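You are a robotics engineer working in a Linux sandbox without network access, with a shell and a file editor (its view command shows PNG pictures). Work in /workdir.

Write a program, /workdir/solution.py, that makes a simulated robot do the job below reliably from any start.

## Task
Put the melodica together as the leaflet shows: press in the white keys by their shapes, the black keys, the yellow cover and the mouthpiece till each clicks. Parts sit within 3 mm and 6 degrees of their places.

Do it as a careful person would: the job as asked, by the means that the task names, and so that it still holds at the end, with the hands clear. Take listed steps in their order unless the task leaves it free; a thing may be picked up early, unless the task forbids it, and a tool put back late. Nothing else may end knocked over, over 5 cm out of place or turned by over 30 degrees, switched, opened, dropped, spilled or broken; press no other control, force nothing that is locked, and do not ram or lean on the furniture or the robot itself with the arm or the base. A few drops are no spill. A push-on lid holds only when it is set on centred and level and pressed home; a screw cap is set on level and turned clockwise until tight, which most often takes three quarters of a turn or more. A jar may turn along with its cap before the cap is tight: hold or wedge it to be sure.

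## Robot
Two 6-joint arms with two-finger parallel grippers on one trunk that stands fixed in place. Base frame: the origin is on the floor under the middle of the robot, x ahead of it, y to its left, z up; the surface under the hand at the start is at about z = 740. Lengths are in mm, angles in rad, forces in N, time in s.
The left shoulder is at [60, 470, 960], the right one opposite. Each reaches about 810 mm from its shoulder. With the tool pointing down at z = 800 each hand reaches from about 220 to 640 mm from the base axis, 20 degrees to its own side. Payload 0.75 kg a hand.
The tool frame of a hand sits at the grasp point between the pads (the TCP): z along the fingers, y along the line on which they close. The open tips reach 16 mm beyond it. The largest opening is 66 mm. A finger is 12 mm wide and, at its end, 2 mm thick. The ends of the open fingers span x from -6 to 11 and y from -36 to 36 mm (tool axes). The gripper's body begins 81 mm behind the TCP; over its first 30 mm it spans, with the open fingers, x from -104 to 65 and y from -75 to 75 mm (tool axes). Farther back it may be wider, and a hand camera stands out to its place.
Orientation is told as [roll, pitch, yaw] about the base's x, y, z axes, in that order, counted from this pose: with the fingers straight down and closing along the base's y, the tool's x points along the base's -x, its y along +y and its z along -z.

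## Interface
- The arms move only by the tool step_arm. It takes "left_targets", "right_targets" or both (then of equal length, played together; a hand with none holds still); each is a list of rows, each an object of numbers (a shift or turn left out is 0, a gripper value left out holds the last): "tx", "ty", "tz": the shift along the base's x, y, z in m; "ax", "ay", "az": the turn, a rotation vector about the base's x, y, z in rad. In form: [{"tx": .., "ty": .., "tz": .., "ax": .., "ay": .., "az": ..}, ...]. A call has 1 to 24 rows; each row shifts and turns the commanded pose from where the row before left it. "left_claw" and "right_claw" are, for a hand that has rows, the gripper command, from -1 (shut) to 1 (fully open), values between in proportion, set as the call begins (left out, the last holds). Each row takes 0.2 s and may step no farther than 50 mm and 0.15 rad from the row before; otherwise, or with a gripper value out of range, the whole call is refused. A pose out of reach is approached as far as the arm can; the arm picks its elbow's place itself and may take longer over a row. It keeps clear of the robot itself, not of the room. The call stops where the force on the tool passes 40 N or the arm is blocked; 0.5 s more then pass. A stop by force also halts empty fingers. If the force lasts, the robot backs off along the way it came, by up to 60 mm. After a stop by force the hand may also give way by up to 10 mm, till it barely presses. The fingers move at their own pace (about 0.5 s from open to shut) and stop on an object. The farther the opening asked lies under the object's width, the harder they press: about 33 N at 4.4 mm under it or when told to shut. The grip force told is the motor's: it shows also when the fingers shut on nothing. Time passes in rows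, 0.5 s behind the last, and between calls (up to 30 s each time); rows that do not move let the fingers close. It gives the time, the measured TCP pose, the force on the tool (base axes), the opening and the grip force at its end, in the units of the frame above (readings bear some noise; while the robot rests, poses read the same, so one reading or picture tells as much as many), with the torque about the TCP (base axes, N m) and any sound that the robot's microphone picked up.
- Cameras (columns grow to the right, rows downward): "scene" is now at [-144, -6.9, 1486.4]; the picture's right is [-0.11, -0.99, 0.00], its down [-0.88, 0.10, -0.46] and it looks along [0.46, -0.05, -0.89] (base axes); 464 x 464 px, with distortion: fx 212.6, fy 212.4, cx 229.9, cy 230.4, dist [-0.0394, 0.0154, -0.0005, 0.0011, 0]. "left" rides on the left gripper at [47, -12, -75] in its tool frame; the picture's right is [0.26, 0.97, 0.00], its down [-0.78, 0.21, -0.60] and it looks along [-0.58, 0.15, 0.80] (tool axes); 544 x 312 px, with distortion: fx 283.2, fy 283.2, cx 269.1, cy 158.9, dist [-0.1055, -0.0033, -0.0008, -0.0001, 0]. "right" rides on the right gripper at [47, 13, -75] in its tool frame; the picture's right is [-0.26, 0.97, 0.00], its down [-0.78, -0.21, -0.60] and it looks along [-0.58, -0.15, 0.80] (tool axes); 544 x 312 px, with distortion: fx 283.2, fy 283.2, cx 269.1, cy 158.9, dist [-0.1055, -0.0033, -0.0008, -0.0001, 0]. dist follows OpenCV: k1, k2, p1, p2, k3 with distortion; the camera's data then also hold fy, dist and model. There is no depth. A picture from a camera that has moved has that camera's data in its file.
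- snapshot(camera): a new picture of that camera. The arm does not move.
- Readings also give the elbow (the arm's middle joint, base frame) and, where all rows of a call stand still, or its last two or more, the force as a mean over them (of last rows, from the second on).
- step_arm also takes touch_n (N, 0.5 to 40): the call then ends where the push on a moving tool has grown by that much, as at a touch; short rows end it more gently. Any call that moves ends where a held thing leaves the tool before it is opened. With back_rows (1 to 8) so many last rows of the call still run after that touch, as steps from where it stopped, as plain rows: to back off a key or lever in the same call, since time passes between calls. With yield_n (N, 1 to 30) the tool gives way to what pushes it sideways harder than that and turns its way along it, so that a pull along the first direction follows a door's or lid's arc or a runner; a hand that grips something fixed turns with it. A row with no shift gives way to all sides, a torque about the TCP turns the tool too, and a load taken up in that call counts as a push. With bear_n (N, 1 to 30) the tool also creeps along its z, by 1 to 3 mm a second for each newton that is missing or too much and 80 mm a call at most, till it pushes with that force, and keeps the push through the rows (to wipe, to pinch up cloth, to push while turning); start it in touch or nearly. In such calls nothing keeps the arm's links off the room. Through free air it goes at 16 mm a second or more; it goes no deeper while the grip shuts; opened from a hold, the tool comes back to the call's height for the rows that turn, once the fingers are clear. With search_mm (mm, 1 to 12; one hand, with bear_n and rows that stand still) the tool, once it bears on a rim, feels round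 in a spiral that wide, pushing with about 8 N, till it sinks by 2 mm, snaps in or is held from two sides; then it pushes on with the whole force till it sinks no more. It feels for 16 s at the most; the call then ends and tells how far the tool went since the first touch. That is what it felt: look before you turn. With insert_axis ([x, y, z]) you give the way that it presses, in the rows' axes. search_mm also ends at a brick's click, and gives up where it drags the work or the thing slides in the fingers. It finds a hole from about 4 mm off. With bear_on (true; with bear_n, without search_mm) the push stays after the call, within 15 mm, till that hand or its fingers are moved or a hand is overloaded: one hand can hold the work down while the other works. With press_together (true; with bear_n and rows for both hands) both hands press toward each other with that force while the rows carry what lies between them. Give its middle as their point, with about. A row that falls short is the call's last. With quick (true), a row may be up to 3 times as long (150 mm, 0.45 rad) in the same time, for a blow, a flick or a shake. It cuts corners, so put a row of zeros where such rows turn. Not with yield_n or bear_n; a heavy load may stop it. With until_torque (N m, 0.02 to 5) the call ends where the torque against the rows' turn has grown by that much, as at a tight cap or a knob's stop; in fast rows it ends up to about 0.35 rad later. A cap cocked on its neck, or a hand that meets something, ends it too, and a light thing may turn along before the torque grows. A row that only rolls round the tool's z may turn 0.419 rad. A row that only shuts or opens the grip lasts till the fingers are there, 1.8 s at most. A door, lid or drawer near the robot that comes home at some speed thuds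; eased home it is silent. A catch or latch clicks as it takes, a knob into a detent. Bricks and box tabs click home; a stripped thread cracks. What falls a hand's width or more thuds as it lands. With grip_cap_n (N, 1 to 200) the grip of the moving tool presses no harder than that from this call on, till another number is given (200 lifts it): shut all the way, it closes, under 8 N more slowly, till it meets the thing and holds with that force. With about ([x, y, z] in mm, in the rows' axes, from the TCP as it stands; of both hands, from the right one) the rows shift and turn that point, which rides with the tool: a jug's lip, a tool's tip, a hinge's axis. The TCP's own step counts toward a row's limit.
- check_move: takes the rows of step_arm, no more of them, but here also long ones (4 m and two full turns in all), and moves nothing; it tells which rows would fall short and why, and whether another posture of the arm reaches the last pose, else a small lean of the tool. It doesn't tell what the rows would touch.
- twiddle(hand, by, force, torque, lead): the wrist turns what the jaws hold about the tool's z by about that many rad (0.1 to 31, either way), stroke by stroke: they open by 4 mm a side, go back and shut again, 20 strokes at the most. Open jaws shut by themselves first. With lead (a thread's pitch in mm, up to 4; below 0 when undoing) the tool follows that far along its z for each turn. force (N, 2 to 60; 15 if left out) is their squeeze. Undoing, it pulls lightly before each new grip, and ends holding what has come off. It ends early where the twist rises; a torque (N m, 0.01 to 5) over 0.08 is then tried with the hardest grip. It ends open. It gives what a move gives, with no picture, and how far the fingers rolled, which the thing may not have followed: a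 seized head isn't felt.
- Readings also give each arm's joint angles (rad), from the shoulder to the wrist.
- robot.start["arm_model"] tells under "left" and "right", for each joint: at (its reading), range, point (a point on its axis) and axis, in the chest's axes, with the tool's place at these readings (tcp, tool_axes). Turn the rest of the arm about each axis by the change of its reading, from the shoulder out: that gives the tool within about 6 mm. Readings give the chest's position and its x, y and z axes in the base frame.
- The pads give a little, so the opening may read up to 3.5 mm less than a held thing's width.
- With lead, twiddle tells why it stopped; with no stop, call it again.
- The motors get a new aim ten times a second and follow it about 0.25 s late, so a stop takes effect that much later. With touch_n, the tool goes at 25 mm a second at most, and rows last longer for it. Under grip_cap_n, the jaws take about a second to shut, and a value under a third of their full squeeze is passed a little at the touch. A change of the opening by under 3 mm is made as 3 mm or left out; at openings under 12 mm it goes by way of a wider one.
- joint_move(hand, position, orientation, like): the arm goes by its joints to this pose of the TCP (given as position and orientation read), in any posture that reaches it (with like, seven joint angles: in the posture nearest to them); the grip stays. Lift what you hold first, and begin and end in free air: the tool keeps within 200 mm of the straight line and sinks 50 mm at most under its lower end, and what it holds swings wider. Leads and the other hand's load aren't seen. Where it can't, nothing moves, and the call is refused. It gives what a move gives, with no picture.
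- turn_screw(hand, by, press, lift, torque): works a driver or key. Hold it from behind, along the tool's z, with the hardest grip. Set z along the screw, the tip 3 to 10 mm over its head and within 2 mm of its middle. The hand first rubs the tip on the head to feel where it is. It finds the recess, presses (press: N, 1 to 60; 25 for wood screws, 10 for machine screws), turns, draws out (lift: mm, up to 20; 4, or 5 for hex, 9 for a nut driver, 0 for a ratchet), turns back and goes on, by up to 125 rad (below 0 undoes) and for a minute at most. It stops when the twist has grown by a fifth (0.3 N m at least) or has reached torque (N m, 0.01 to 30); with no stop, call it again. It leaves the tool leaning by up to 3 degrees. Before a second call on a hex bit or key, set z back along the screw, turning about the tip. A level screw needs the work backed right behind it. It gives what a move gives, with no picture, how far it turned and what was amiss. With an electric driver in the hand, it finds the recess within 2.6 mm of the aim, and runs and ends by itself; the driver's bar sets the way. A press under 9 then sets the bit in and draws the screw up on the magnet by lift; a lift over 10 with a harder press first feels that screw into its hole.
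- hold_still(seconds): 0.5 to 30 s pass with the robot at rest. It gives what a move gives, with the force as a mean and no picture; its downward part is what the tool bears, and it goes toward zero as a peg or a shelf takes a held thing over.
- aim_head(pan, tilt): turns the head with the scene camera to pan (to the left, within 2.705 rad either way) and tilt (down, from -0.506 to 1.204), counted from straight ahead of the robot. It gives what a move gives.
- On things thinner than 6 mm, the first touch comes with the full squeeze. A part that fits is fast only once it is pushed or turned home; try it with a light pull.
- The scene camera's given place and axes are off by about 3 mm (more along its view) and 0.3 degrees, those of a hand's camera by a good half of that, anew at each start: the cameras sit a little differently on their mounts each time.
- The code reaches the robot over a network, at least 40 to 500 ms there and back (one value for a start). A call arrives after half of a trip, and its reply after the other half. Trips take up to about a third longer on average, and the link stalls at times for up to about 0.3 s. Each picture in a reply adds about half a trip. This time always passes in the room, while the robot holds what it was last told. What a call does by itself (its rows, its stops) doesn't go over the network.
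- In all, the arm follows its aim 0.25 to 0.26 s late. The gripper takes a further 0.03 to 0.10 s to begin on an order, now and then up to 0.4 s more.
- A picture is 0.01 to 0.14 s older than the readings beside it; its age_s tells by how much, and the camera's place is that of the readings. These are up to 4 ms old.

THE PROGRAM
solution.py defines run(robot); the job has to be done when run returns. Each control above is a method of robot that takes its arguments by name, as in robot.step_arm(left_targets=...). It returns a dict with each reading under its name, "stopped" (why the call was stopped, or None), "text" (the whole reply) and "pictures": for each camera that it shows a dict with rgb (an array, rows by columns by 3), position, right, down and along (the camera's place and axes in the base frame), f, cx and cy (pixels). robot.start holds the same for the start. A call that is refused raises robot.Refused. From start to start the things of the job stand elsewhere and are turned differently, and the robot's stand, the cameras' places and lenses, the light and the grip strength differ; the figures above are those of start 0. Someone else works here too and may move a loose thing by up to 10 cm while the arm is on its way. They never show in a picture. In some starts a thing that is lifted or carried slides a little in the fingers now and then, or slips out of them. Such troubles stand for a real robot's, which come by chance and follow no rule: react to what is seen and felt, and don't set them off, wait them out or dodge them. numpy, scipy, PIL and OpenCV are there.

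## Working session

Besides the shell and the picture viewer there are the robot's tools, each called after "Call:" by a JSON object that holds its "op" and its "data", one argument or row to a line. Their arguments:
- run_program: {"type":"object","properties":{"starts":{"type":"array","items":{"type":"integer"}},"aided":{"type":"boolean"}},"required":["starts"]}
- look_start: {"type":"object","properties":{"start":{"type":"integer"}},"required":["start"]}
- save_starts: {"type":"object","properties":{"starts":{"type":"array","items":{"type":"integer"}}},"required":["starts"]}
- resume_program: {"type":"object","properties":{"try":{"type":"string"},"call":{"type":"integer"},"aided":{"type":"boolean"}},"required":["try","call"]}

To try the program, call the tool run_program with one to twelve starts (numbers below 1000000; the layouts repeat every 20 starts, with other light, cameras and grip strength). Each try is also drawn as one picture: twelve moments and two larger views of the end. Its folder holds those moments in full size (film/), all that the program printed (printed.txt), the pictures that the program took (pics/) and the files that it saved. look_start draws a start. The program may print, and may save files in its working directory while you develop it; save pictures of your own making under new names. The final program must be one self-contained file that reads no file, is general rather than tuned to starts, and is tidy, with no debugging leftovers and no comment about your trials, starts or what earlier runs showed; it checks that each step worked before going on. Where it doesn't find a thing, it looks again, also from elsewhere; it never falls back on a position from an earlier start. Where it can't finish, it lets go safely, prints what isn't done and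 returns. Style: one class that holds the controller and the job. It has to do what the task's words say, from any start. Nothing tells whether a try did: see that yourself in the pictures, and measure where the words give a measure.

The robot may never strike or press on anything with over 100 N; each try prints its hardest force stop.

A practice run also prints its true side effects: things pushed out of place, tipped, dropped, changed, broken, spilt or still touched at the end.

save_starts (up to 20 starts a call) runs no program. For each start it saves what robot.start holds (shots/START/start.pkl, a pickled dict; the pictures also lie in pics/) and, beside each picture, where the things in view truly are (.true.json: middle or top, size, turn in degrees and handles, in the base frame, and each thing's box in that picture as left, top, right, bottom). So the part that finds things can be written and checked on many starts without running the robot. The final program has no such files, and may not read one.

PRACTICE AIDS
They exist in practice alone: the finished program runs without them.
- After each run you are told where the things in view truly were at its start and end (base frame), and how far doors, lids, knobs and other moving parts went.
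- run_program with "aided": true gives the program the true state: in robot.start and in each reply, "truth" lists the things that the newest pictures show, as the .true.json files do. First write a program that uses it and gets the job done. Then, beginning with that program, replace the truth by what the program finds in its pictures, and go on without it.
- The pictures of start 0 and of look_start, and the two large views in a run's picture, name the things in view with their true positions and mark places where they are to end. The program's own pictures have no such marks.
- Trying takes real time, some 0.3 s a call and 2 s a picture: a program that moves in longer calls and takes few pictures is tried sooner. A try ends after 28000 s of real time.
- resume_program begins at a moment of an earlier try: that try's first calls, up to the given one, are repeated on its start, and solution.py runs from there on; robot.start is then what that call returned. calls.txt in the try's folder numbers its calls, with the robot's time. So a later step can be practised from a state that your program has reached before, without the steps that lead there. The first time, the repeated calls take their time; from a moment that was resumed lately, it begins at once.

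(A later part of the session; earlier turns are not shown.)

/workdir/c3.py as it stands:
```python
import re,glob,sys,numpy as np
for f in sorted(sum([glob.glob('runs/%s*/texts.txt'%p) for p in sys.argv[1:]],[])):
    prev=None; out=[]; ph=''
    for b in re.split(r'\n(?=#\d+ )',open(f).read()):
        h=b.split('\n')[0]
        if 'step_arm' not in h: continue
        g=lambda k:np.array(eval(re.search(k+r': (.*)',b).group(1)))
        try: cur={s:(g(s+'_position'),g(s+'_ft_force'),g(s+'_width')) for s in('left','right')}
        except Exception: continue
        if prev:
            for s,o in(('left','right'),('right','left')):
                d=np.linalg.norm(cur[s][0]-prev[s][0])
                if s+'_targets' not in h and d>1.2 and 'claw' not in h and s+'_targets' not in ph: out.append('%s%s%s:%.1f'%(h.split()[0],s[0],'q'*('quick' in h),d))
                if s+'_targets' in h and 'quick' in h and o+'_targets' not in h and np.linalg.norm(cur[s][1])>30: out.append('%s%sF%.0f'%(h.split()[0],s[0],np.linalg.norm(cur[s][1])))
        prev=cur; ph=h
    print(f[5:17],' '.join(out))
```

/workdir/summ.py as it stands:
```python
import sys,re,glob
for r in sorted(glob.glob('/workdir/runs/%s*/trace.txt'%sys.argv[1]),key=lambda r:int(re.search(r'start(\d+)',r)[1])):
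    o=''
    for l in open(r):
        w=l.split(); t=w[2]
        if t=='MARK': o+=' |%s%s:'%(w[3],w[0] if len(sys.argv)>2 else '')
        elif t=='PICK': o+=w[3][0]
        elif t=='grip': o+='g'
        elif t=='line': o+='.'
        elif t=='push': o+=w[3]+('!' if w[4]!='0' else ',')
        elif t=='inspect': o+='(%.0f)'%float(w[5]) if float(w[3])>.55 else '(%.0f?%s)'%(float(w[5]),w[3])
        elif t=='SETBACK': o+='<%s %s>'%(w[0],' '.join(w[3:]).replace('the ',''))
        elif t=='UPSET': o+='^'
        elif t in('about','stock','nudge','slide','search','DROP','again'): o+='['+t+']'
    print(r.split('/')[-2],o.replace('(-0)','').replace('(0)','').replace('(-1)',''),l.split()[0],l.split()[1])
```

Call:
{"op": "run_program", "data": {
  "starts": [602,603,604,608,609,610,611,613,615,616,618,619]
}}

```text
start 602: the program ran to its end; ended at 1484 s after 1068 calls; force stops 0; side effects: none; picture: runs/055_start602/film.png
truly, at the start (base frame, mm): melodica body middle [503.0, -18.0, 758.0], turned -90.0 degrees; white melodica key middle [398.0, -378.0, 758.0], turned -90.0 degrees; white melodica key middle [398.0, -243.0, 758.0], turned -90.0 degrees; white melodica key middle [538.0, -333.0, 758.0], turned -90.0 degrees; white melodica key middle [394.0, -439.0, 758.0], turned -74.0 degrees; white melodica key middle [398.0, -288.0, 758.0], turned -90.0 degrees; white melodica key middle [538.0, -378.0, 758.0], turned -90.0 degrees; white melodica key middle [519.0, -200.0, 750.0], turned 92.0 degrees; white melodica key middle [398.0, -333.0, 758.0], turned -90.0 degrees; white melodica key middle [615.0, -485.0, 750.0], turned 81.0 degrees; white melodica key middle [538.0, -288.0, 758.0], turned -90.0 degrees; black melodica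 key middle [595.0, 381.0, 748.0], turned 147.0 degrees; black melodica key middle [390.0, 335.0, 745.0], turned -175.0 degrees; black melodica key middle [582.0, 265.0, 763.0], turned -123.0 degrees; black melodica key middle [525.0, 242.0, 750.0], turned -48.0 degrees; black melodica key middle [461.0, 416.0, 745.0], turned -58.0 degrees
truly, at the end (base frame, mm): melodica body middle [496.0, -2.0, 758.0], turned -90.0 degrees; white melodica key middle [488.0, 30.0, 765.0], turned -90.0 degrees; white melodica key middle [488.0, 9.0, 766.0], turned -90.0 degrees; white melodica key middle [488.0, -99.0, 766.0], turned -90.0 degrees; white melodica key middle [488.0, 95.0, 765.0], turned -90.0 degrees; white melodica key middle [488.0, 73.0, 765.0], turned -90.0 degrees; white melodica key middle [488.0, -13.0, 766.0], turned -90.0 degrees; white melodica key middle [488.0, 52.0, 766.0], turned -90.0 degrees; white melodica key middle [488.0, -56.0, 765.0], turned -90.0 degrees; white melodica key middle [488.0, -77.0, 766.0], turned -90.0 degrees; white melodica key middle [488.0, -34.0, 766.0], turned -90.0 degrees; black melodica key middle [511.0, -2.0, 770.0], turned -90.0 degrees; black melodica key middle [511.0, -24.0, 770.0], turned -90.0 degrees; black melodica key middle [511.0, 84.0, 770.0], turned -90.0 degrees; black melodica key middle [511.0, -67.0, 770.0], turned -90.0 degrees; black melodica key middle [511.0, 19.0, 770.0], turned -90.0 degrees
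All parts are in place.

start 603: the program ran to its end; ended at 1803 s after 1116 calls; force stops 0; side effects: none; picture: runs/055_start603/film.png
truly, at the start (base frame, mm): melodica body middle [453.0, -18.0, 758.0], turned -90.0 degrees; white melodica key middle [319.0, -360.0, 758.0], turned -92.0 degrees; white melodica key middle [324.0, -225.0, 758.0], turned -92.0 degrees; white melodica key middle [460.0, -320.0, 758.0], turned -92.0 degrees; white melodica key middle [318.0, -405.0, 758.0], turned -92.0 degrees; white melodica key middle [322.0, -270.0, 758.0], turned -92.0 degrees; white melodica key middle [459.0, -365.0, 758.0], turned -92.0 degrees; white melodica key middle [464.0, -230.0, 758.0], turned -92.0 degrees; white melodica key middle [321.0, -315.0, 758.0], turned -92.0 degrees; white melodica key middle [403.0, -495.0, 750.0], turned 95.0 degrees; white melodica key middle [462.0, -275.0, 758.0], turned -92.0 degrees; black melodica key middle [443.0, 423.0, 750.0], turned -175.0 degrees; black melodica key middle [398.0, 357.0, 763.0], turned -92.0 degrees; black melodica key middle [396.0, 312.0, 763.0], turned -92.0 degrees; black melodica key middle [437.0, 190.0, 745.0], turned 65.0 degrees; black melodica key middle [527.0, 420.0, 750.0], turned 87.0 degrees
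truly, at the end (base frame, mm): melodica body middle [436.0, -30.0, 758.0], turned -91.0 degrees; white melodica key middle [427.0, -83.0, 765.0], turned -91.0 degrees; white melodica key middle [427.0, -40.0, 766.0], turned -91.0 degrees; white melodica key middle [426.0, -126.0, 766.0], turned -91.0 degrees; white melodica key middle [429.0, 67.0, 765.0], turned -91.0 degrees; white melodica key middle [429.0, 46.0, 766.0], turned -91.0 degrees; white melodica key middle [427.0, -105.0, 765.0], turned -91.0 degrees; white melodica key middle [428.0, 24.0, 766.0], turned -91.0 degrees; white melodica key middle [428.0, 3.0, 765.0], turned -91.0 degrees; white melodica key middle [428.0, -19.0, 766.0], turned -91.0 degrees; white melodica key middle [427.0, -62.0, 765.0], turned -91.0 degrees; black melodica key middle [451.0, -30.0, 770.0], turned -91.0 degrees; black melodica key middle [449.0, -116.0, 770.0], turned -91.0 degrees; black melodica key middle [452.0, 56.0, 770.0], turned -91.0 degrees; black melodica key middle [452.0, -9.0, 770.0], turned -91.0 degrees; black melodica key middle [451.0, -52.0, 770.0], turned -91.0 degrees
All parts are in place.

start 604: the program ran to its end; ended at 1865 s after 1116 calls; force stops 0; side effects: none; picture: runs/055_start604/film.png
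truly, at the start (base frame, mm): melodica body middle [404.0, -94.0, 758.0], turned 81.0 degrees; white melodica key middle [295.0, -464.0, 758.0], turned -91.0 degrees; white melodica key middle [297.0, -329.0, 758.0], turned -91.0 degrees; white melodica key middle [435.0, -421.0, 758.0], turned -91.0 degrees; white melodica key middle [294.0, -509.0, 758.0], turned -91.0 degrees; white melodica key middle [296.0, -374.0, 758.0], turned -91.0 degrees; white melodica key middle [435.0, -466.0, 758.0], turned -91.0 degrees; white melodica key middle [437.0, -331.0, 758.0], turned -91.0 degrees; white melodica key middle [296.0, -419.0, 758.0], turned -91.0 degrees; white melodica key middle [464.0, -528.0, 758.0], turned 99.0 degrees; white melodica key middle [436.0, -376.0, 758.0], turned -91.0 degrees; black melodica key middle [307.0, 283.0, 745.0], turned 33.0 degrees; black melodica key middle [417.0, 281.0, 763.0], turned -98.0 degrees; black melodica key middle [369.0, 237.0, 747.0], turned -180.0 degrees; black melodica key middle [435.0, 108.0, 745.0], turned 69.0 degrees; black melodica key middle [448.0, 341.0, 750.0], turned 179.0 degrees
truly, at the end (base frame, mm): melodica body middle [401.0, -93.0, 758.0], turned 80.0 degrees; white melodica key middle [418.0, -41.0, 766.0], turned 80.0 degrees; white melodica key middle [410.0, -84.0, 766.0], turned 80.0 degrees; white melodica key middle [426.0, 1.0, 766.0], turned 80.0 degrees; white melodica key middle [403.0, -126.0, 765.0], turned 80.0 degrees; white melodica key middle [422.0, -20.0, 766.0], turned 80.0 degrees; white melodica key middle [406.0, -105.0, 765.0], turned 80.0 degrees; white melodica key middle [399.0, -147.0, 766.0], turned 80.0 degrees; white melodica key middle [392.0,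 -190.0, 765.0], turned 80.0 degrees; white melodica key middle [395.0, -168.0, 766.0], turned 80.0 degrees; white melodica key middle [414.0, -63.0, 765.0], turned 80.0 degrees; black melodica key middle [382.0, -111.0, 770.0], turned 80.0 degrees; black melodica key middle [375.0, -154.0, 770.0], turned 80.0 degrees; black melodica key middle [390.0, -69.0, 770.0], turned 80.0 degrees; black melodica key middle [387.0, -90.0, 770.0], turned 80.0 degrees; black melodica key middle [397.0, -27.0, 770.0], turned 80.0 degrees
All parts are in place.

start 608: the program ran to its end; ended at 1868 s after 1252 calls; force stops 2, the hardest at 44 N; side effects: none; picture: runs/055_start608/film.png
truly, at the start (base frame, mm): melodica body middle [453.0, -18.0, 758.0], turned -90.0 degrees; white melodica key middle [311.0, -391.0, 758.0], turned -84.0 degrees; white melodica key middle [297.0, -257.0, 758.0], turned -84.0 degrees; white melodica key middle [472.0, -327.0, 759.0], turned 101.0 degrees; white melodica key middle [399.0, -547.0, 750.0], turned 92.0 degrees; white melodica key middle [302.0, -302.0, 758.0], turned -84.0 degrees; white melodica key middle [451.0, -377.0, 758.0], turned -84.0 degrees; white melodica key middle [437.0, -243.0, 758.0], turned -84.0 degrees; white melodica key middle [288.0, -357.0, 758.0], turned -85.0 degrees; white melodica key middle [592.0, -461.0, 750.0], turned -157.0 degrees; white melodica key middle [441.0, -288.0, 758.0], turned -84.0 degrees; black melodica key middle [396.0, 466.0, 745.0], turned 126.0 degrees; black melodica key middle [364.0, 355.0, 745.0], turned -36.0 degrees; black melodica key middle [435.0, 295.0, 763.0], turned -90.0 degrees; black melodica key middle [460.0, 219.0, 747.0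], turned -90.0 degrees; black melodica key middle [646.0, 447.0, 745.0], turned -128.0 degrees
truly, at the end (base frame, mm): melodica body middle [447.0, -28.0, 758.0], turned -90.0 degrees; white melodica key middle [440.0, 69.0, 765.0], turned -90.0 degrees; white melodica key middle [441.0, 47.0, 765.0], turned -90.0 degrees; white melodica key middle [440.0, -60.0, 766.0], turned -90.0 degrees; white melodica key middle [440.0, 4.0, 766.0], turned -90.0 degrees; white melodica key middle [439.0, -103.0, 766.0], turned -90.0 degrees; white melodica key middle [440.0, -39.0, 766.0], turned -90.0 degrees; white melodica key middle [440.0, 26.0, 765.0], turned -90.0 degrees; white melodica key middle [439.0, -82.0, 766.0], turned -90.0 degrees; white melodica key middle [440.0, -17.0, 765.0], turned -90.0 degrees; white melodica key middle [439.0, -125.0, 766.0], turned -90.0 degrees; black melodica key middle [463.0, -28.0, 770.0], turned -90.0 degrees; black melodica key middle [463.0, 36.0, 770.0], turned -90.0 degrees; black melodica key middle [463.0, -7.0, 770.0], turned -90.0 degrees; black melodica key middle [462.0, -50.0, 770.0], turned -90.0 degrees; black melodica key middle [462.0, -93.0, 770.0], turned -90.0 degrees
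All parts are in place.

start 609: the program ran to its end; ended at 1824 s after 1185 calls; force stops 1, the hardest at 40 N; side effects: none; picture: runs/055_start609/film.png
truly, at the start (base frame, mm): melodica body middle [453.0, -18.0, 758.0], turned -90.0 degrees; white melodica key middle [348.0, -378.0, 758.0], turned -90.0 degrees; white melodica key middle [253.0, -262.0, 750.0], turned -172.0 degrees; white melodica key middle [488.0, -333.0, 758.0], turned -90.0 degrees; white melodica key middle [372.0, -522.0, 750.0], turned 164.0 degrees; white melodica key middle [348.0, -288.0, 758.0], turned -90.0 degrees; white melodica key middle [488.0, -378.0, 758.0], turned -90.0 degrees; white melodica key middle [488.0, -243.0, 758.0], turned -90.0 degrees; white melodica key middle [348.0, -333.0, 758.0], turned -90.0 degrees; white melodica key middle [512.0, -459.0, 754.0], turned 59.0 degrees; white melodica key middle [488.0, -288.0, 758.0], turned -90.0 degrees; black melodica key middle [399.0, 420.0, 745.0], turned 142.0 degrees; black melodica key middle [457.0, 320.0, 762.0], turned 117.0 degrees; black melodica key middle [468.0, 261.0, 750.0], turned 8.0 degrees; black melodica key middle [475.0, 177.0, 745.0], turned 143.0 degrees; black melodica key middle [588.0, 437.0, 745.0], turned 108.0 degrees
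truly, at the end (base frame, mm): melodica body middle [461.0, -5.0, 758.0], turned -89.0 degrees; white melodica key middle [453.0, 27.0, 766.0], turned -89.0 degrees; white melodica key middle [454.0, -81.0, 765.0], turned -89.0 degrees; white melodica key middle [454.0, -102.0, 765.0], turned -89.0 degrees; white melodica key middle [454.0, -59.0, 766.0], turned -89.0 degrees; white melodica key middle [452.0, 70.0, 765.0], turned -89.0 degrees; white melodica key middle [453.0, 5.0, 765.0], turned -89.0 degrees; white melodica key middle [452.0, 48.0, 766.0], turned -89.0 degrees; white melodica key middle [452.0, 91.0, 765.0], turned -89.0 degrees; white melodica key middle [453.0, -16.0, 766.0], turned -89.0 degrees; white melodica key middle [454.0, -38.0, 766.0], turned -89.0 degrees; black melodica key middle [475.0, 59.0, 770.0], turned -89.0 degrees; black melodica key middle [475.0, 81.0, 770.0], turned -89.0 degrees; black melodica key middle [476.0, -27.0, 771.0], turned -89.0 degrees; black melodica key middle [476.0, 16.0, 770.0], turned -89.0 degrees; black melodica key middle [476.0, -5.0, 770.0], turned -89.0 degrees
All parts are in place.

start 610: the program ran to its end; ended at 2324 s after 1260 calls; force stops 1, the hardest at 40 N; side effects: none; picture: runs/055_start610/film.png
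truly, at the start (base frame, mm): melodica body middle [486.0, -42.0, 758.0], turned -105.0 degrees; white melodica key middle [337.0, -384.0, 758.0], turned -88.0 degrees; white melodica key middle [333.0, -249.0, 758.0], turned -88.0 degrees; white melodica key middle [476.0, -334.0, 758.0], turned -88.0 degrees; white melodica key middle [305.0, -544.0, 750.0], turned 111.0 degrees; white melodica key middle [335.0, -294.0, 758.0], turned -88.0 degrees; white melodica key middle [513.0, -403.0, 757.0], turned 91.0 degrees; white melodica key middle [497.0, -227.0, 758.0], turned -82.0 degrees; white melodica key middle [336.0, -339.0, 758.0], turned -88.0 degrees; white melodica key middle [550.0, -503.0, 750.0], turned -81.0 degrees; white melodica key middle [511.0, -291.0, 757.0], turned 84.0 degrees; black melodica key middle [437.0, 502.0, 745.0], turned 8.0 degrees; black melodica key middle [366.0, 299.0, 750.0], turned 9.0 degrees; black melodica key middle [387.0, 215.0, 761.0], turned 112.0 degrees; black melodica key middle [417.0, 185.0, 763.0], turned -83.0 degrees; black melodica key middle [593.0, 493.0, 745.0], turned -135.0 degrees
truly, at the end (base frame, mm): melodica body middle [489.0, -40.0, 758.0], turned -105.0 degrees; white melodica key middle [468.0, -90.0, 766.0], turned -105.0 degrees; white melodica key middle [479.0, -49.0, 766.0], turned -105.0 degrees; white melodica key middle [473.0, -69.0, 766.0], turned -105.0 degrees; white melodica key middle [490.0, -7.0, 765.0], turned -105.0 degrees; white melodica key middle [501.0, 35.0, 766.0], turned -105.0 degrees; white melodica key middle [462.0, -111.0, 766.0], turned -105.0 degrees; white melodica key middle [495.0, 14.0, 765.0], turned -105.0 degrees; white melodica key middle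 [506.0, 55.0, 765.0], turned -105.0 degrees; white melodica key middle [484.0, -28.0, 766.0], turned -105.0 degrees; white melodica key middle [457.0, -132.0, 766.0], turned -105.0 degrees; black melodica key middle [509.0, -23.0, 770.0], turned -105.0 degrees; black melodica key middle [482.0, -127.0, 770.0], turned -105.0 degrees; black melodica key middle [526.0, 39.0, 770.0], turned -105.0 degrees; black melodica key middle [520.0, 18.0, 770.0], turned -105.0 degrees; black melodica key middle [504.0, -44.0, 770.0], turned -105.0 degrees
All parts are in place.

start 611: the program ran to its end; ended at 1882 s after 1176 calls; force stops 0; side effects: none; picture: runs/055_start611/film.png
truly, at the start (base frame, mm): melodica body middle [414.0, -108.0, 758.0], turned 90.0 degrees; white melodica key middle [348.0, -478.0, 758.0], turned -90.0 degrees; white melodica key middle [240.0, -331.0, 750.0], turned -174.0 degrees; white melodica key middle [537.0, -427.0, 756.0], turned -93.0 degrees; white melodica key middle [388.0, -620.0, 750.0], turned 130.0 degrees; white melodica key middle [348.0, -388.0, 758.0], turned -90.0 degrees; white melodica key middle [488.0, -478.0, 758.0], turned -90.0 degrees; white melodica key middle [422.0, -290.0, 750.0], turned -91.0 degrees; white melodica key middle [348.0, -433.0, 758.0], turned -90.0 degrees; white melodica key middle [488.0, -523.0, 758.0], turned -90.0 degrees; white melodica key middle [488.0, -388.0, 758.0], turned -90.0 degrees; black melodica key middle [387.0, 328.0, 748.0], turned 178.0 degrees; black melodica key middle [314.0, 242.0, 745.0], turned 98.0 degrees; black melodica key middle [433.0, 204.0, 763.0], turned -92.0 degrees; black melodica key middle [407.0, 147.0, 761.0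], turned 104.0 degrees; black melodica key middle [525.0, 364.0, 745.0], turned -51.0 degrees
truly, at the end (base frame, mm): melodica body middle [414.0, -109.0, 758.0], turned 89.0 degrees; white melodica key middle [422.0, -56.0, 766.0], turned 89.0 degrees; white melodica key middle [422.0, -34.0, 766.0], turned 89.0 degrees; white melodica key middle [421.0, -77.0, 766.0], turned 89.0 degrees; white melodica key middle [420.0, -206.0, 765.0], turned 89.0 degrees; white melodica key middle [421.0, -99.0, 766.0], turned 89.0 degrees; white melodica key middle [421.0, -120.0, 766.0], turned 89.0 degrees; white melodica key middle [422.0, -13.0, 766.0], turned 89.0 degrees; white melodica key middle [420.0, -142.0, 765.0], turned 89.0 degrees; white melodica key middle [420.0, -185.0, 766.0], turned 89.0 degrees; white melodica key middle [420.0, -163.0, 765.0], turned 89.0 degrees; black melodica key middle [398.0, -109.0, 770.0], turned 89.0 degrees; black melodica key middle [397.0, -174.0, 770.0], turned 89.0 degrees; black melodica key middle [399.0, -23.0, 770.0], turned 89.0 degrees; black melodica key middle [397.0, -195.0, 770.0], turned 89.0 degrees; black melodica key middle [398.0, -131.0, 770.0], turned 89.0 degrees
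All parts are in place.

start 613: the program ran to its end; ended at 1932 s after 1133 calls; force stops 1, the hardest at 40 N; side effects: none; picture: runs/055_start613/film.png
truly, at the start (base frame, mm): melodica body middle [497.0, -35.0, 758.0], turned -85.0 degrees; white melodica key middle [322.0, -357.0, 758.0], turned -89.0 degrees; white melodica key middle [319.0, -222.0, 758.0], turned -89.0 degrees; white melodica key middle [461.0, -309.0, 758.0], turned -89.0 degrees; white melodica key middle [358.0, -528.0, 750.0], turned -155.0 degrees; white melodica key middle [320.0, -267.0, 758.0], turned -89.0 degrees; white melodica key middle [462.0, -354.0, 758.0], turned -89.0 degrees; white melodica key middle [459.0, -219.0, 758.0], turned -89.0 degrees; white melodica key middle [321.0, -312.0, 758.0], turned -89.0 degrees; white melodica key middle [586.0, -525.0, 750.0], turned -111.0 degrees; white melodica key middle [460.0, -264.0, 758.0], turned -89.0 degrees; black melodica key middle [341.0, 394.0, 745.0], turned -27.0 degrees; black melodica key middle [464.0, 288.0, 763.0], turned -77.0 degrees; black melodica key middle [366.0, 264.0, 745.0], turned 175.0 degrees; black melodica key middle [512.0, 233.0, 750.0], turned -166.0 degrees; black melodica key middle [600.0, 420.0, 745.0], turned 90.0 degrees
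truly, at the end (base frame, mm): melodica body middle [517.0, -39.0, 758.0], turned -82.0 degrees; white melodica key middle [495.0, 55.0, 766.0], turned -82.0 degrees; white melodica key middle [498.0, 34.0, 766.0], turned -82.0 degrees; white melodica key middle [523.0, -136.0, 766.0], turned -82.0 degrees; white melodica key middle [504.0, -9.0, 766.0], turned -82.0 degrees; white melodica key middle [507.0, -30.0, 765.0], turned -82.0 degrees; white melodica key middle [510.0, -51.0, 766.0], turned -82.0 degrees; white melodica key middle [501.0, 13.0, 766.0], turned -82.0 degrees; white melodica key middle [517.0, -94.0, 765.0], turned -82.0 degrees; white melodica key middle [520.0, -115.0, 765.0], turned -82.0 degrees; white melodica key middle [514.0, -72.0, 766.0], turned -82.0 degrees; black melodica key middle [532.0, -37.0, 770.0], turned -82.0 degrees; black melodica key middle [519.0, 48.0, 770.0], turned -82.0 degrees; black melodica key middle [522.0, 27.0, 770.0], turned -82.0 degrees; black melodica key middle [535.0, -59.0, 770.0], turned -82.0 degrees; black melodica key middle [529.0, -16.0, 770.0], turned -82.0 degrees
All parts are in place.

start 615: the program ran to its end; ended at 2037 s after 1330 calls; force stops 0; side effects: none; picture: runs/055_start615/film.png
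truly, at the start (base frame, mm): melodica body middle [414.0, 70.0, 758.0], turned -96.0 degrees; white melodica key middle [331.0, -352.0, 758.0], turned -91.0 degrees; white melodica key middle [346.0, -178.0, 750.0], turned -100.0 degrees; white melodica key middle [472.0, -310.0, 758.0], turned -91.0 degrees; white melodica key middle [329.0, -397.0, 758.0], turned -91.0 degrees; white melodica key middle [333.0, -262.0, 758.0], turned -91.0 degrees; white melodica key middle [470.0, -355.0, 758.0], turned -91.0 degrees; white melodica key middle [474.0, -221.0, 758.0], turned -91.0 degrees; white melodica key middle [332.0, -307.0, 758.0], turned -91.0 degrees; white melodica key middle [476.0, -481.0, 750.0], turned -85.0 degrees; white melodica key middle [473.0, -266.0, 758.0], turned -91.0 degrees; black melodica key middle [199.0, 276.0, 745.0], turned -19.0 degrees; black melodica key middle [385.0, 339.0, 763.0], turned -90.0 degrees; black melodica key middle [385.0, 294.0, 763.0], turned -90.0 degrees; black melodica key middle [385.0, 249.0, 763.0], turned -90.0 degrees; black melodica key middle [504.0, 444.0, 745.0], turned -35.0 degrees
truly, at the end (base frame, mm): melodica body middle [412.0, 70.0, 758.0], turned -96.0 degrees; white melodica key middle [414.0, 167.0, 766.0], turned -96.0 degrees; white melodica key middle [412.0, 146.0, 766.0], turned -96.0 degrees; white melodica key middle [401.0, 39.0, 766.0], turned -96.0 degrees; white melodica key middle [396.0, -282.0, 755.0], turned -174.0 degrees; white melodica key middle [406.0, 82.0, 766.0], turned -96.0 degrees; white melodica key middle [471.0, -356.0, 758.0], turned -92.0 degrees; white melodica key middle [410.0, 124.0, 766.0], turned -96.0 degrees; white melodica key middle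 [408.0, 103.0, 766.0], turned -96.0 degrees; white melodica key middle [403.0, 60.0, 765.0], turned -96.0 degrees; white melodica key middle [472.0, -265.0, 758.0], turned -91.0 degrees; black melodica key middle [385.0, 339.0, 763.0], turned -90.0 degrees; black melodica key middle [385.0, 294.0, 763.0], turned -90.0 degrees; black melodica key middle [385.0, 249.0, 763.0], turned -90.0 degrees; black melodica key middle [504.0, 444.0, 745.0], turned -35.0 degrees; black melodica key middle [481.0, 339.0, 763.0], turned -90.0 degrees
Stopped: no white key is within reach. Not in place: 3 x white key, 7 x black key, 1 x cover, 1 x mouthpiece.

start 616: the program ran to its end; ended at 1947 s after 1260 calls; force stops 0; side effects: none; picture: runs/055_start616/film.png
truly, at the start (base frame, mm): melodica body middle [493.0, -29.0, 758.0], turned 73.0 degrees; white melodica key middle [392.0, -413.0, 758.0], turned -88.0 degrees; white melodica key middle [388.0, -278.0, 758.0], turned -88.0 degrees; white melodica key middle [530.0, -364.0, 758.0], turned -88.0 degrees; white melodica key middle [496.0, -564.0, 750.0], turned 4.0 degrees; white melodica key middle [389.0, -323.0, 758.0], turned -88.0 degrees; white melodica key middle [532.0, -409.0, 758.0], turned -88.0 degrees; white melodica key middle [556.0, -272.0, 758.0], turned -96.0 degrees; white melodica key middle [391.0, -368.0, 758.0], turned -88.0 degrees; white melodica key middle [591.0, -509.0, 751.0], turned -88.0 degrees; white melodica key middle [529.0, -319.0, 758.0], turned -88.0 degrees; black melodica key middle [476.0, 426.0, 745.0], turned -23.0 degrees; black melodica key middle [472.0, 287.0, 763.0], turned -92.0 degrees; black melodica key middle [470.0, 242.0,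 763.0], turned -92.0 degrees; black melodica key middle [469.0, 197.0, 763.0], turned -92.0 degrees; black melodica key middle [690.0, 245.0, 745.0], turned -50.0 degrees
truly, at the end (base frame, mm): melodica body middle [497.0, -29.0, 758.0], turned 74.0 degrees; white melodica key middle [519.0, 20.0, 766.0], turned 74.0 degrees; white melodica key middle [501.0, -42.0, 766.0], turned 74.0 degrees; white melodica key middle [489.0, -83.0, 765.0], turned 74.0 degrees; white melodica key middle [477.0, -124.0, 765.0], turned 74.0 degrees; white melodica key middle [483.0, -104.0, 766.0], turned 74.0 degrees; white melodica key middle [525.0, 41.0, 766.0], turned 74.0 degrees; white melodica key middle [513.0, 0.0, 766.0], turned 74.0 degrees; white melodica key middle [495.0, -62.0, 765.0], turned 74.0 degrees; white melodica key middle [507.0, -21.0, 766.0], turned 74.0 degrees; white melodica key middle [531.0, 61.0, 766.0], turned 74.0 degrees; black melodica key middle [482.0, -25.0, 770.0], turned 74.0 degrees; black melodica key middle [464.0, -87.0, 770.0], turned 74.0 degrees; black melodica key middle [458.0, -108.0, 770.0], turned 74.0 degrees; black melodica key middle [476.0, -46.0, 770.0], turned 74.0 degrees; hinge cover middle [450.0, -16.0, 776.0], turned -106.0 degrees
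All parts are in place.

start 618: the program ran to its end; ended at 1708 s after 1113 calls; force stops 0; side effects: none; picture: runs/055_start618/film.png
truly, at the start (base frame, mm): melodica body middle [425.0, -47.0, 758.0], turned 84.0 degrees; white melodica key middle [317.0, -436.0, 758.0], turned 102.0 degrees; white melodica key middle [326.0, -243.0, 758.0], turned -95.0 degrees; white melodica key middle [458.0, -344.0, 758.0], turned -95.0 degrees; white melodica key middle [355.0, -517.0, 750.0], turned 119.0 degrees; white melodica key middle [295.0, -285.0, 758.0], turned 96.0 degrees; white melodica key middle [433.0, -386.0, 758.0], turned 77.0 degrees; white melodica key middle [466.0, -255.0, 758.0], turned -95.0 degrees; white melodica key middle [318.0, -332.0, 758.0], turned -95.0 degrees; white melodica key middle [597.0, -405.0, 750.0], turned -39.0 degrees; white melodica key middle [462.0, -300.0, 758.0], turned -95.0 degrees; black melodica key middle [572.0, 490.0, 745.0], turned -96.0 degrees; black melodica key middle [419.0, 368.0, 763.0], turned 112.0 degrees; black melodica key middle [429.0, 310.0, 763.0], turned -103.0 degrees; black melodica key middle [462.0, 177.0, 745.0], turned 98.0 degrees; black melodica key middle [660.0, 458.0, 745.0], turned 83.0 degrees
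truly, at the end (base frame, mm): melodica body middle [408.0, -65.0, 758.0], turned 84.0 degrees; white melodica key middle [421.0, -12.0, 766.0], turned 84.0 degrees; white melodica key middle [414.0, -76.0, 766.0], turned 84.0 degrees; white melodica key middle [419.0, -34.0, 766.0], turned 84.0 degrees; white melodica key middle [412.0, -98.0, 766.0], turned 84.0 degrees; white melodica key middle [423.0, 9.0, 766.0], turned 84.0 degrees; white melodica key middle [408.0, -141.0, 765.0], turned 84.0 degrees; white melodica key middle [425.0, 31.0, 765.0], turned 84.0 degrees; white melodica key middle [406.0, -162.0, 765.0], turned 84.0 degrees; white melodica key middle [417.0, -55.0, 766.0], turned 84.0 degrees; white melodica key middle [410.0, -119.0, 766.0], turned 84.0 degrees; black melodica key middle [386.0, -128.0, 770.0], turned 84.0 degrees; black melodica key middle [384.0, -149.0, 770.0], turned 84.0 degrees; black melodica key middle [393.0, -63.0, 770.0], turned 84.0 degrees; black melodica key middle [395.0, -42.0, 770.0], turned 84.0 degrees; black melodica key middle [399.0, 1.0, 770.0], turned 84.0 degrees
All parts are in place.

start 619: the program ran to its end; ended at 1458 s after 1047 calls; force stops 1, the hardest at 40 N; side effects: none; picture: runs/055_start619/film.png
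truly, at the start (base frame, mm): melodica body middle [452.0, 28.0, 758.0], turned -70.0 degrees; white melodica key middle [292.0, -387.0, 758.0], turned -95.0 degrees; white melodica key middle [322.0, -259.0, 758.0], turned -89.0 degrees; white melodica key middle [435.0, -353.0, 758.0], turned -95.0 degrees; white melodica key middle [369.0, -502.0, 750.0], turned -92.0 degrees; white melodica key middle [299.0, -297.0, 758.0], turned -95.0 degrees; white melodica key middle [431.0, -398.0, 758.0], turned -95.0 degrees; white melodica key middle [454.0, -190.0, 750.0], turned 87.0 degrees; white melodica key middle [296.0, -342.0, 758.0], turned -95.0 degrees; white melodica key middle [614.0, -477.0, 750.0], turned -59.0 degrees; white melodica key middle [439.0, -308.0, 758.0], turned -95.0 degrees; black melodica key middle [310.0, 425.0, 745.0], turned -116.0 degrees; black melodica key middle [426.0, 326.0, 763.0], turned -89.0 degrees; black melodica key middle [427.0, 281.0, 763.0], turned -89.0 degrees; black melodica key middle [428.0, 236.0, 763.0], turned -89.0 degrees; black melodica key middle [538.0, 374.0, 763.0], turned 129.0 degrees
truly, at the end (base frame, mm): melodica body middle [457.0, 25.0, 758.0], turned -69.0 degrees; white melodica key middle [469.0, -28.0, 765.0], turned -69.0 degrees; white melodica key middle [446.0, 33.0, 766.0], turned -69.0 degrees; white melodica key middle [485.0, -68.0, 766.0], turned -69.0 degrees; white melodica key middle [415.0, 113.0, 766.0], turned -69.0 degrees; white melodica key middle [454.0, 13.0, 766.0], turned -69.0 degrees; white melodica key middle [477.0, -48.0, 766.0], turned -69.0 degrees; white melodica key middle [462.0, -8.0, 766.0], turned -69.0 degrees; white melodica key middle [438.0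, 53.0, 765.0], turned -69.0 degrees; white melodica key middle [423.0, 93.0, 766.0], turned -69.0 degrees; white melodica key middle [431.0, 73.0, 766.0], turned -69.0 degrees; black melodica key middle [479.0, 11.0, 770.0], turned -69.0 degrees; black melodica key middle [464.0, 51.0, 770.0], turned -69.0 degrees; black melodica key middle [448.0, 91.0, 770.0], turned -69.0 degrees; black melodica key middle [440.0, 111.0, 770.0], turned -69.0 degrees; black melodica key middle [471.0, 31.0, 770.0], turned -69.0 degrees
All parts are in place.
```

```bash
cd /workdir
for d in runs/055_*; do echo "$d clicks $(grep -c 'heard.*snap' $d/texts.txt) thud $(grep -c -i thud $d/texts.txt)"; cat $d/setbacks.txt 2>/dev/null; done; python c3.py 055 | awk 'NF>1'; python summ.py 055_start615 x | cut -c1-1500
```

```text
runs/055_start602 clicks 19 thud 0
runs/055_start603 clicks 19 thud 0
#815 k14 the right hand was stopped
#884 k16 no black key is within reach
runs/055_start604 clicks 19 thud 0
#701 k13 the part is not where it was
#786 k14 the part has shifted in the fingers
runs/055_start608 clicks 19 thud 0
#562 k11 the part was not made out in the fingers
#572 k11 the part was not made out in the fingers
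runs/055_start609 clicks 19 thud 0
#305 k3 the part is not where it was
runs/055_start610 clicks 19 thud 0
#217 k0 the part did not find its seat
#223 k0 the part is fast in the body
#253 k0 the part did not stay in its seat
#825 k11 the part did not go home
runs/055_start611 clicks 19 thud 0
runs/055_start613 clicks 19 thud 0
#324 k4 the part is not where it was
runs/055_start615 clicks 7 thud 0
#138 k0 the part slipped out of the fingers
#542 k7 the part is not where it was
#640 k7 no white key is within reach
#724 k7 no white key is within reach
#807 k7 no white key is within reach
#897 k7 no white key is within reach
#986 k7 no white key is within reach
#1070 k7 no white key is within reach
#1156 k7 no white key is within reach
#1244 k7 no white key is within reach
#1329 k7 no white key is within reach
runs/055_start616 clicks 19 thud 0
#835 k14 the fingers missed the part
runs/055_start618 clicks 19 thud 0
#960 k17 the part slipped out of the fingers
#1026 k18 the part slipped out of the fingers
runs/055_start619 clicks 19 thud 0
055_start615 [stock] |0#126:Lg^<#138 part slipped out of fingers> |0#138:[about]Lgg.....7,12,12,(8)12! |1#218:Mgg..7,12! |2#266:Rgg..7,12! |3#312:Lgg...7,12,7,(6)12! |4#382:Mgg..7,12! |5#430:[slide][again]Mgg..7,(4)12! |6#504:Rg...7,12! |7#537:L<#542 part is not where it was> |7#542:[about][search][stock]<#640 no white key is within reach> |7#640:[search][stock]<#724 no white key is within reach> |7#724:[search][stock]<#807 no white key is within reach> |7#807:[search][stock]<#897 no white key is within reach> |7#897:[search][stock]<#986 no white key is within reach> |7#986:[search][stock]<#1070 no white key is within reach> |7#1070:[search][stock]<#1156 no white key is within reach> |7#1156:[search][stock]<#1244 no white key is within reach>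 |7#1244:[search][stock]<#1329 no white key is within reach> #1329 t2025
```

```bash
cd /workdir && ls && ls runs/055_start615 | head -50 && wc -l src/* && cat tr.sh && cat res.py
```

```text
__pycache__
a1.py
a10.py
a2.py
a3.py
a4.py
a5.py
a6.py
a7.py
a8.py
a9.py
b1.py
b2.py
b3.py
b4.py
b5.py
b6.py
b7.py
b8.py
b9.py
bias.py
build.py
c1.py
c10.py
c11.py
c12.py
c13.py
c14.py
c15.py
c2.py
c3.py
c4.py
c5.py
c6.py
c7.py
c8.py
c9.py
cr.py
d1.py
d2.py
d3.py
d4.py
d5.py
d6.py
d7.py
d8.py
d9.py
dev.py
devlib.py
drift.py
drop.py
e1.py
e2.py
e3.py
e4.py
e5.py
e6.py
e7.py
e8.py
e9.py
e_.py
ed.py
endv.py
exp1.py
exp2.py
exp3.py
exp4.py
exp5.py
f1.py
full.py
hyst.pkl
i1.py
k1.py
k2.py
k3.py
k4.py
k5.py
m1.py
m2.py
m3.py
mock.py
mock0.py
mont.py
pc.py
pics
plot.py
r1.py
res.py
runs
sh.py
sheet.py
shots
show.py
slides.py
solution.py
src
start0
summ.py
t1.py
t2.py
t3.py
tr.sh
util.py
v
z1.py
z2.py
z3.py
z4.py
calls.txt
d
film
film.png
pics
printed.txt
scan.pkl
scan1006.pkl
scan1070.pkl
scan1091.pkl
scan1156.pkl
scan1178.pkl
scan1244.pkl
scan1264.pkl
scan1329.pkl
scan576.pkl
scan640.pkl
scan662.pkl
scan724.pkl
scan745.pkl
scan807.pkl
scan828.pkl
scan897.pkl
scan918.pkl
scan986.pkl
setbacks.txt
solution.py
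st
texts.txt
trace.txt
   326 src/p1_geometry.py
   184 src/p2_models.py
   331 src/p3_vision.py
   283 src/p4_finding.py
   135 src/p4g_grasps.py
   485 src/p5_controller.py
   142 src/p6_survey.py
   187 src/p7_planning.py
   251 src/p8_handling.py
   428 src/p9_fitting.py
  2752 total
#!/bin/bash
# tr.sh RUN from to [exclude-regex]
grep -Ev "${4:-body | held | bodies }" /workdir/runs/$1/trace.txt | awk -F'[# ]' -v a=$2 -v b=$3 '$2>=a && $2<=b' | sed -E 's/ t[0-9]+ +/ /; s/-0\.0([] ])/0\1/g; s/\.0([] ])/\1/g; s/ None$//' | cut -c1-${W:-170}
import sys; sys.path.insert(0,'/workdir')
from exp4 import *
RUN,N,UPTO='049_start407',201,1
def run(robot):
    s=resumed(robot,RUN,N)
    s.home=pickle.load(open(sorted(glob.glob(f'/workdir/runs/{RUN}/st/*.pkl'),key=lambda p:(len(p),p))[0],'rb'))['home']
    s.go_on(UPTO,tries=10)
```

```bash
cd /workdir && cat runs/055_start615/setbacks.txt; cat runs/055_start615/printed.txt | tail -20; ls runs/055_start615/st | tr '\n' ' '; bash tr.sh 055_start615 535 640 | cut -c1-260 | head -120
```

```text
#138 k0 the part slipped out of the fingers
#542 k7 the part is not where it was
#640 k7 no white key is within reach
#724 k7 no white key is within reach
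#807 k7 no white key is within reach
#897 k7 no white key is within reach
#986 k7 no white key is within reach
#1070 k7 no white key is within reach
#1156 k7 no white key is within reach
#1244 k7 no white key is within reach
#1329 k7 no white key is within reach
Stopped: no white key is within reach. Not in place: 3 x white key, 7 x black key, 1 x cover, 1 x mouthpiece.
1070.pkl 1156.pkl 1244.pkl 126.pkl 138.pkl 218.pkl 266.pkl 312.pkl 382.pkl 430.pkl 504.pkl 537.pkl 542.pkl 640.pkl 724.pkl 807.pkl 897.pkl 986.pkl #537 inspect 0.91 178 -0.10 0.11 [-0.1 0 -0.2 -0.2 -0.1 -0.1]
#537 MARK 7 cpu 74.15
#537 PICK L right [328.2 -312.7 759.2] [0.1 0 1] 13.27 ([0 -49 7.3] [0 0 -1])
#540 take right 0.17 46 4.08 [7.9 0.1 0.2 0 0.1 -0.2]
#542 SETBACK the part is not where it was
#542 MARK 7 cpu 74.50
#554 rack 1 0.80 1550 [-0.9 -0.6 -0.2]
#554 about [328.2 -312.7 754.7] (M [473.9 -357 763] 0.94) (R [398.9 -283.3 750.8] 0.91) (R [474.9 -266.7 763.1] 0.92)
#576 search
#576 found (L [-172.6 -53.9 6.9] 0.67 0.11)
#640 stock
#640 SETBACK no white key is within reach
#640 MARK 7 cpu 92.10
```

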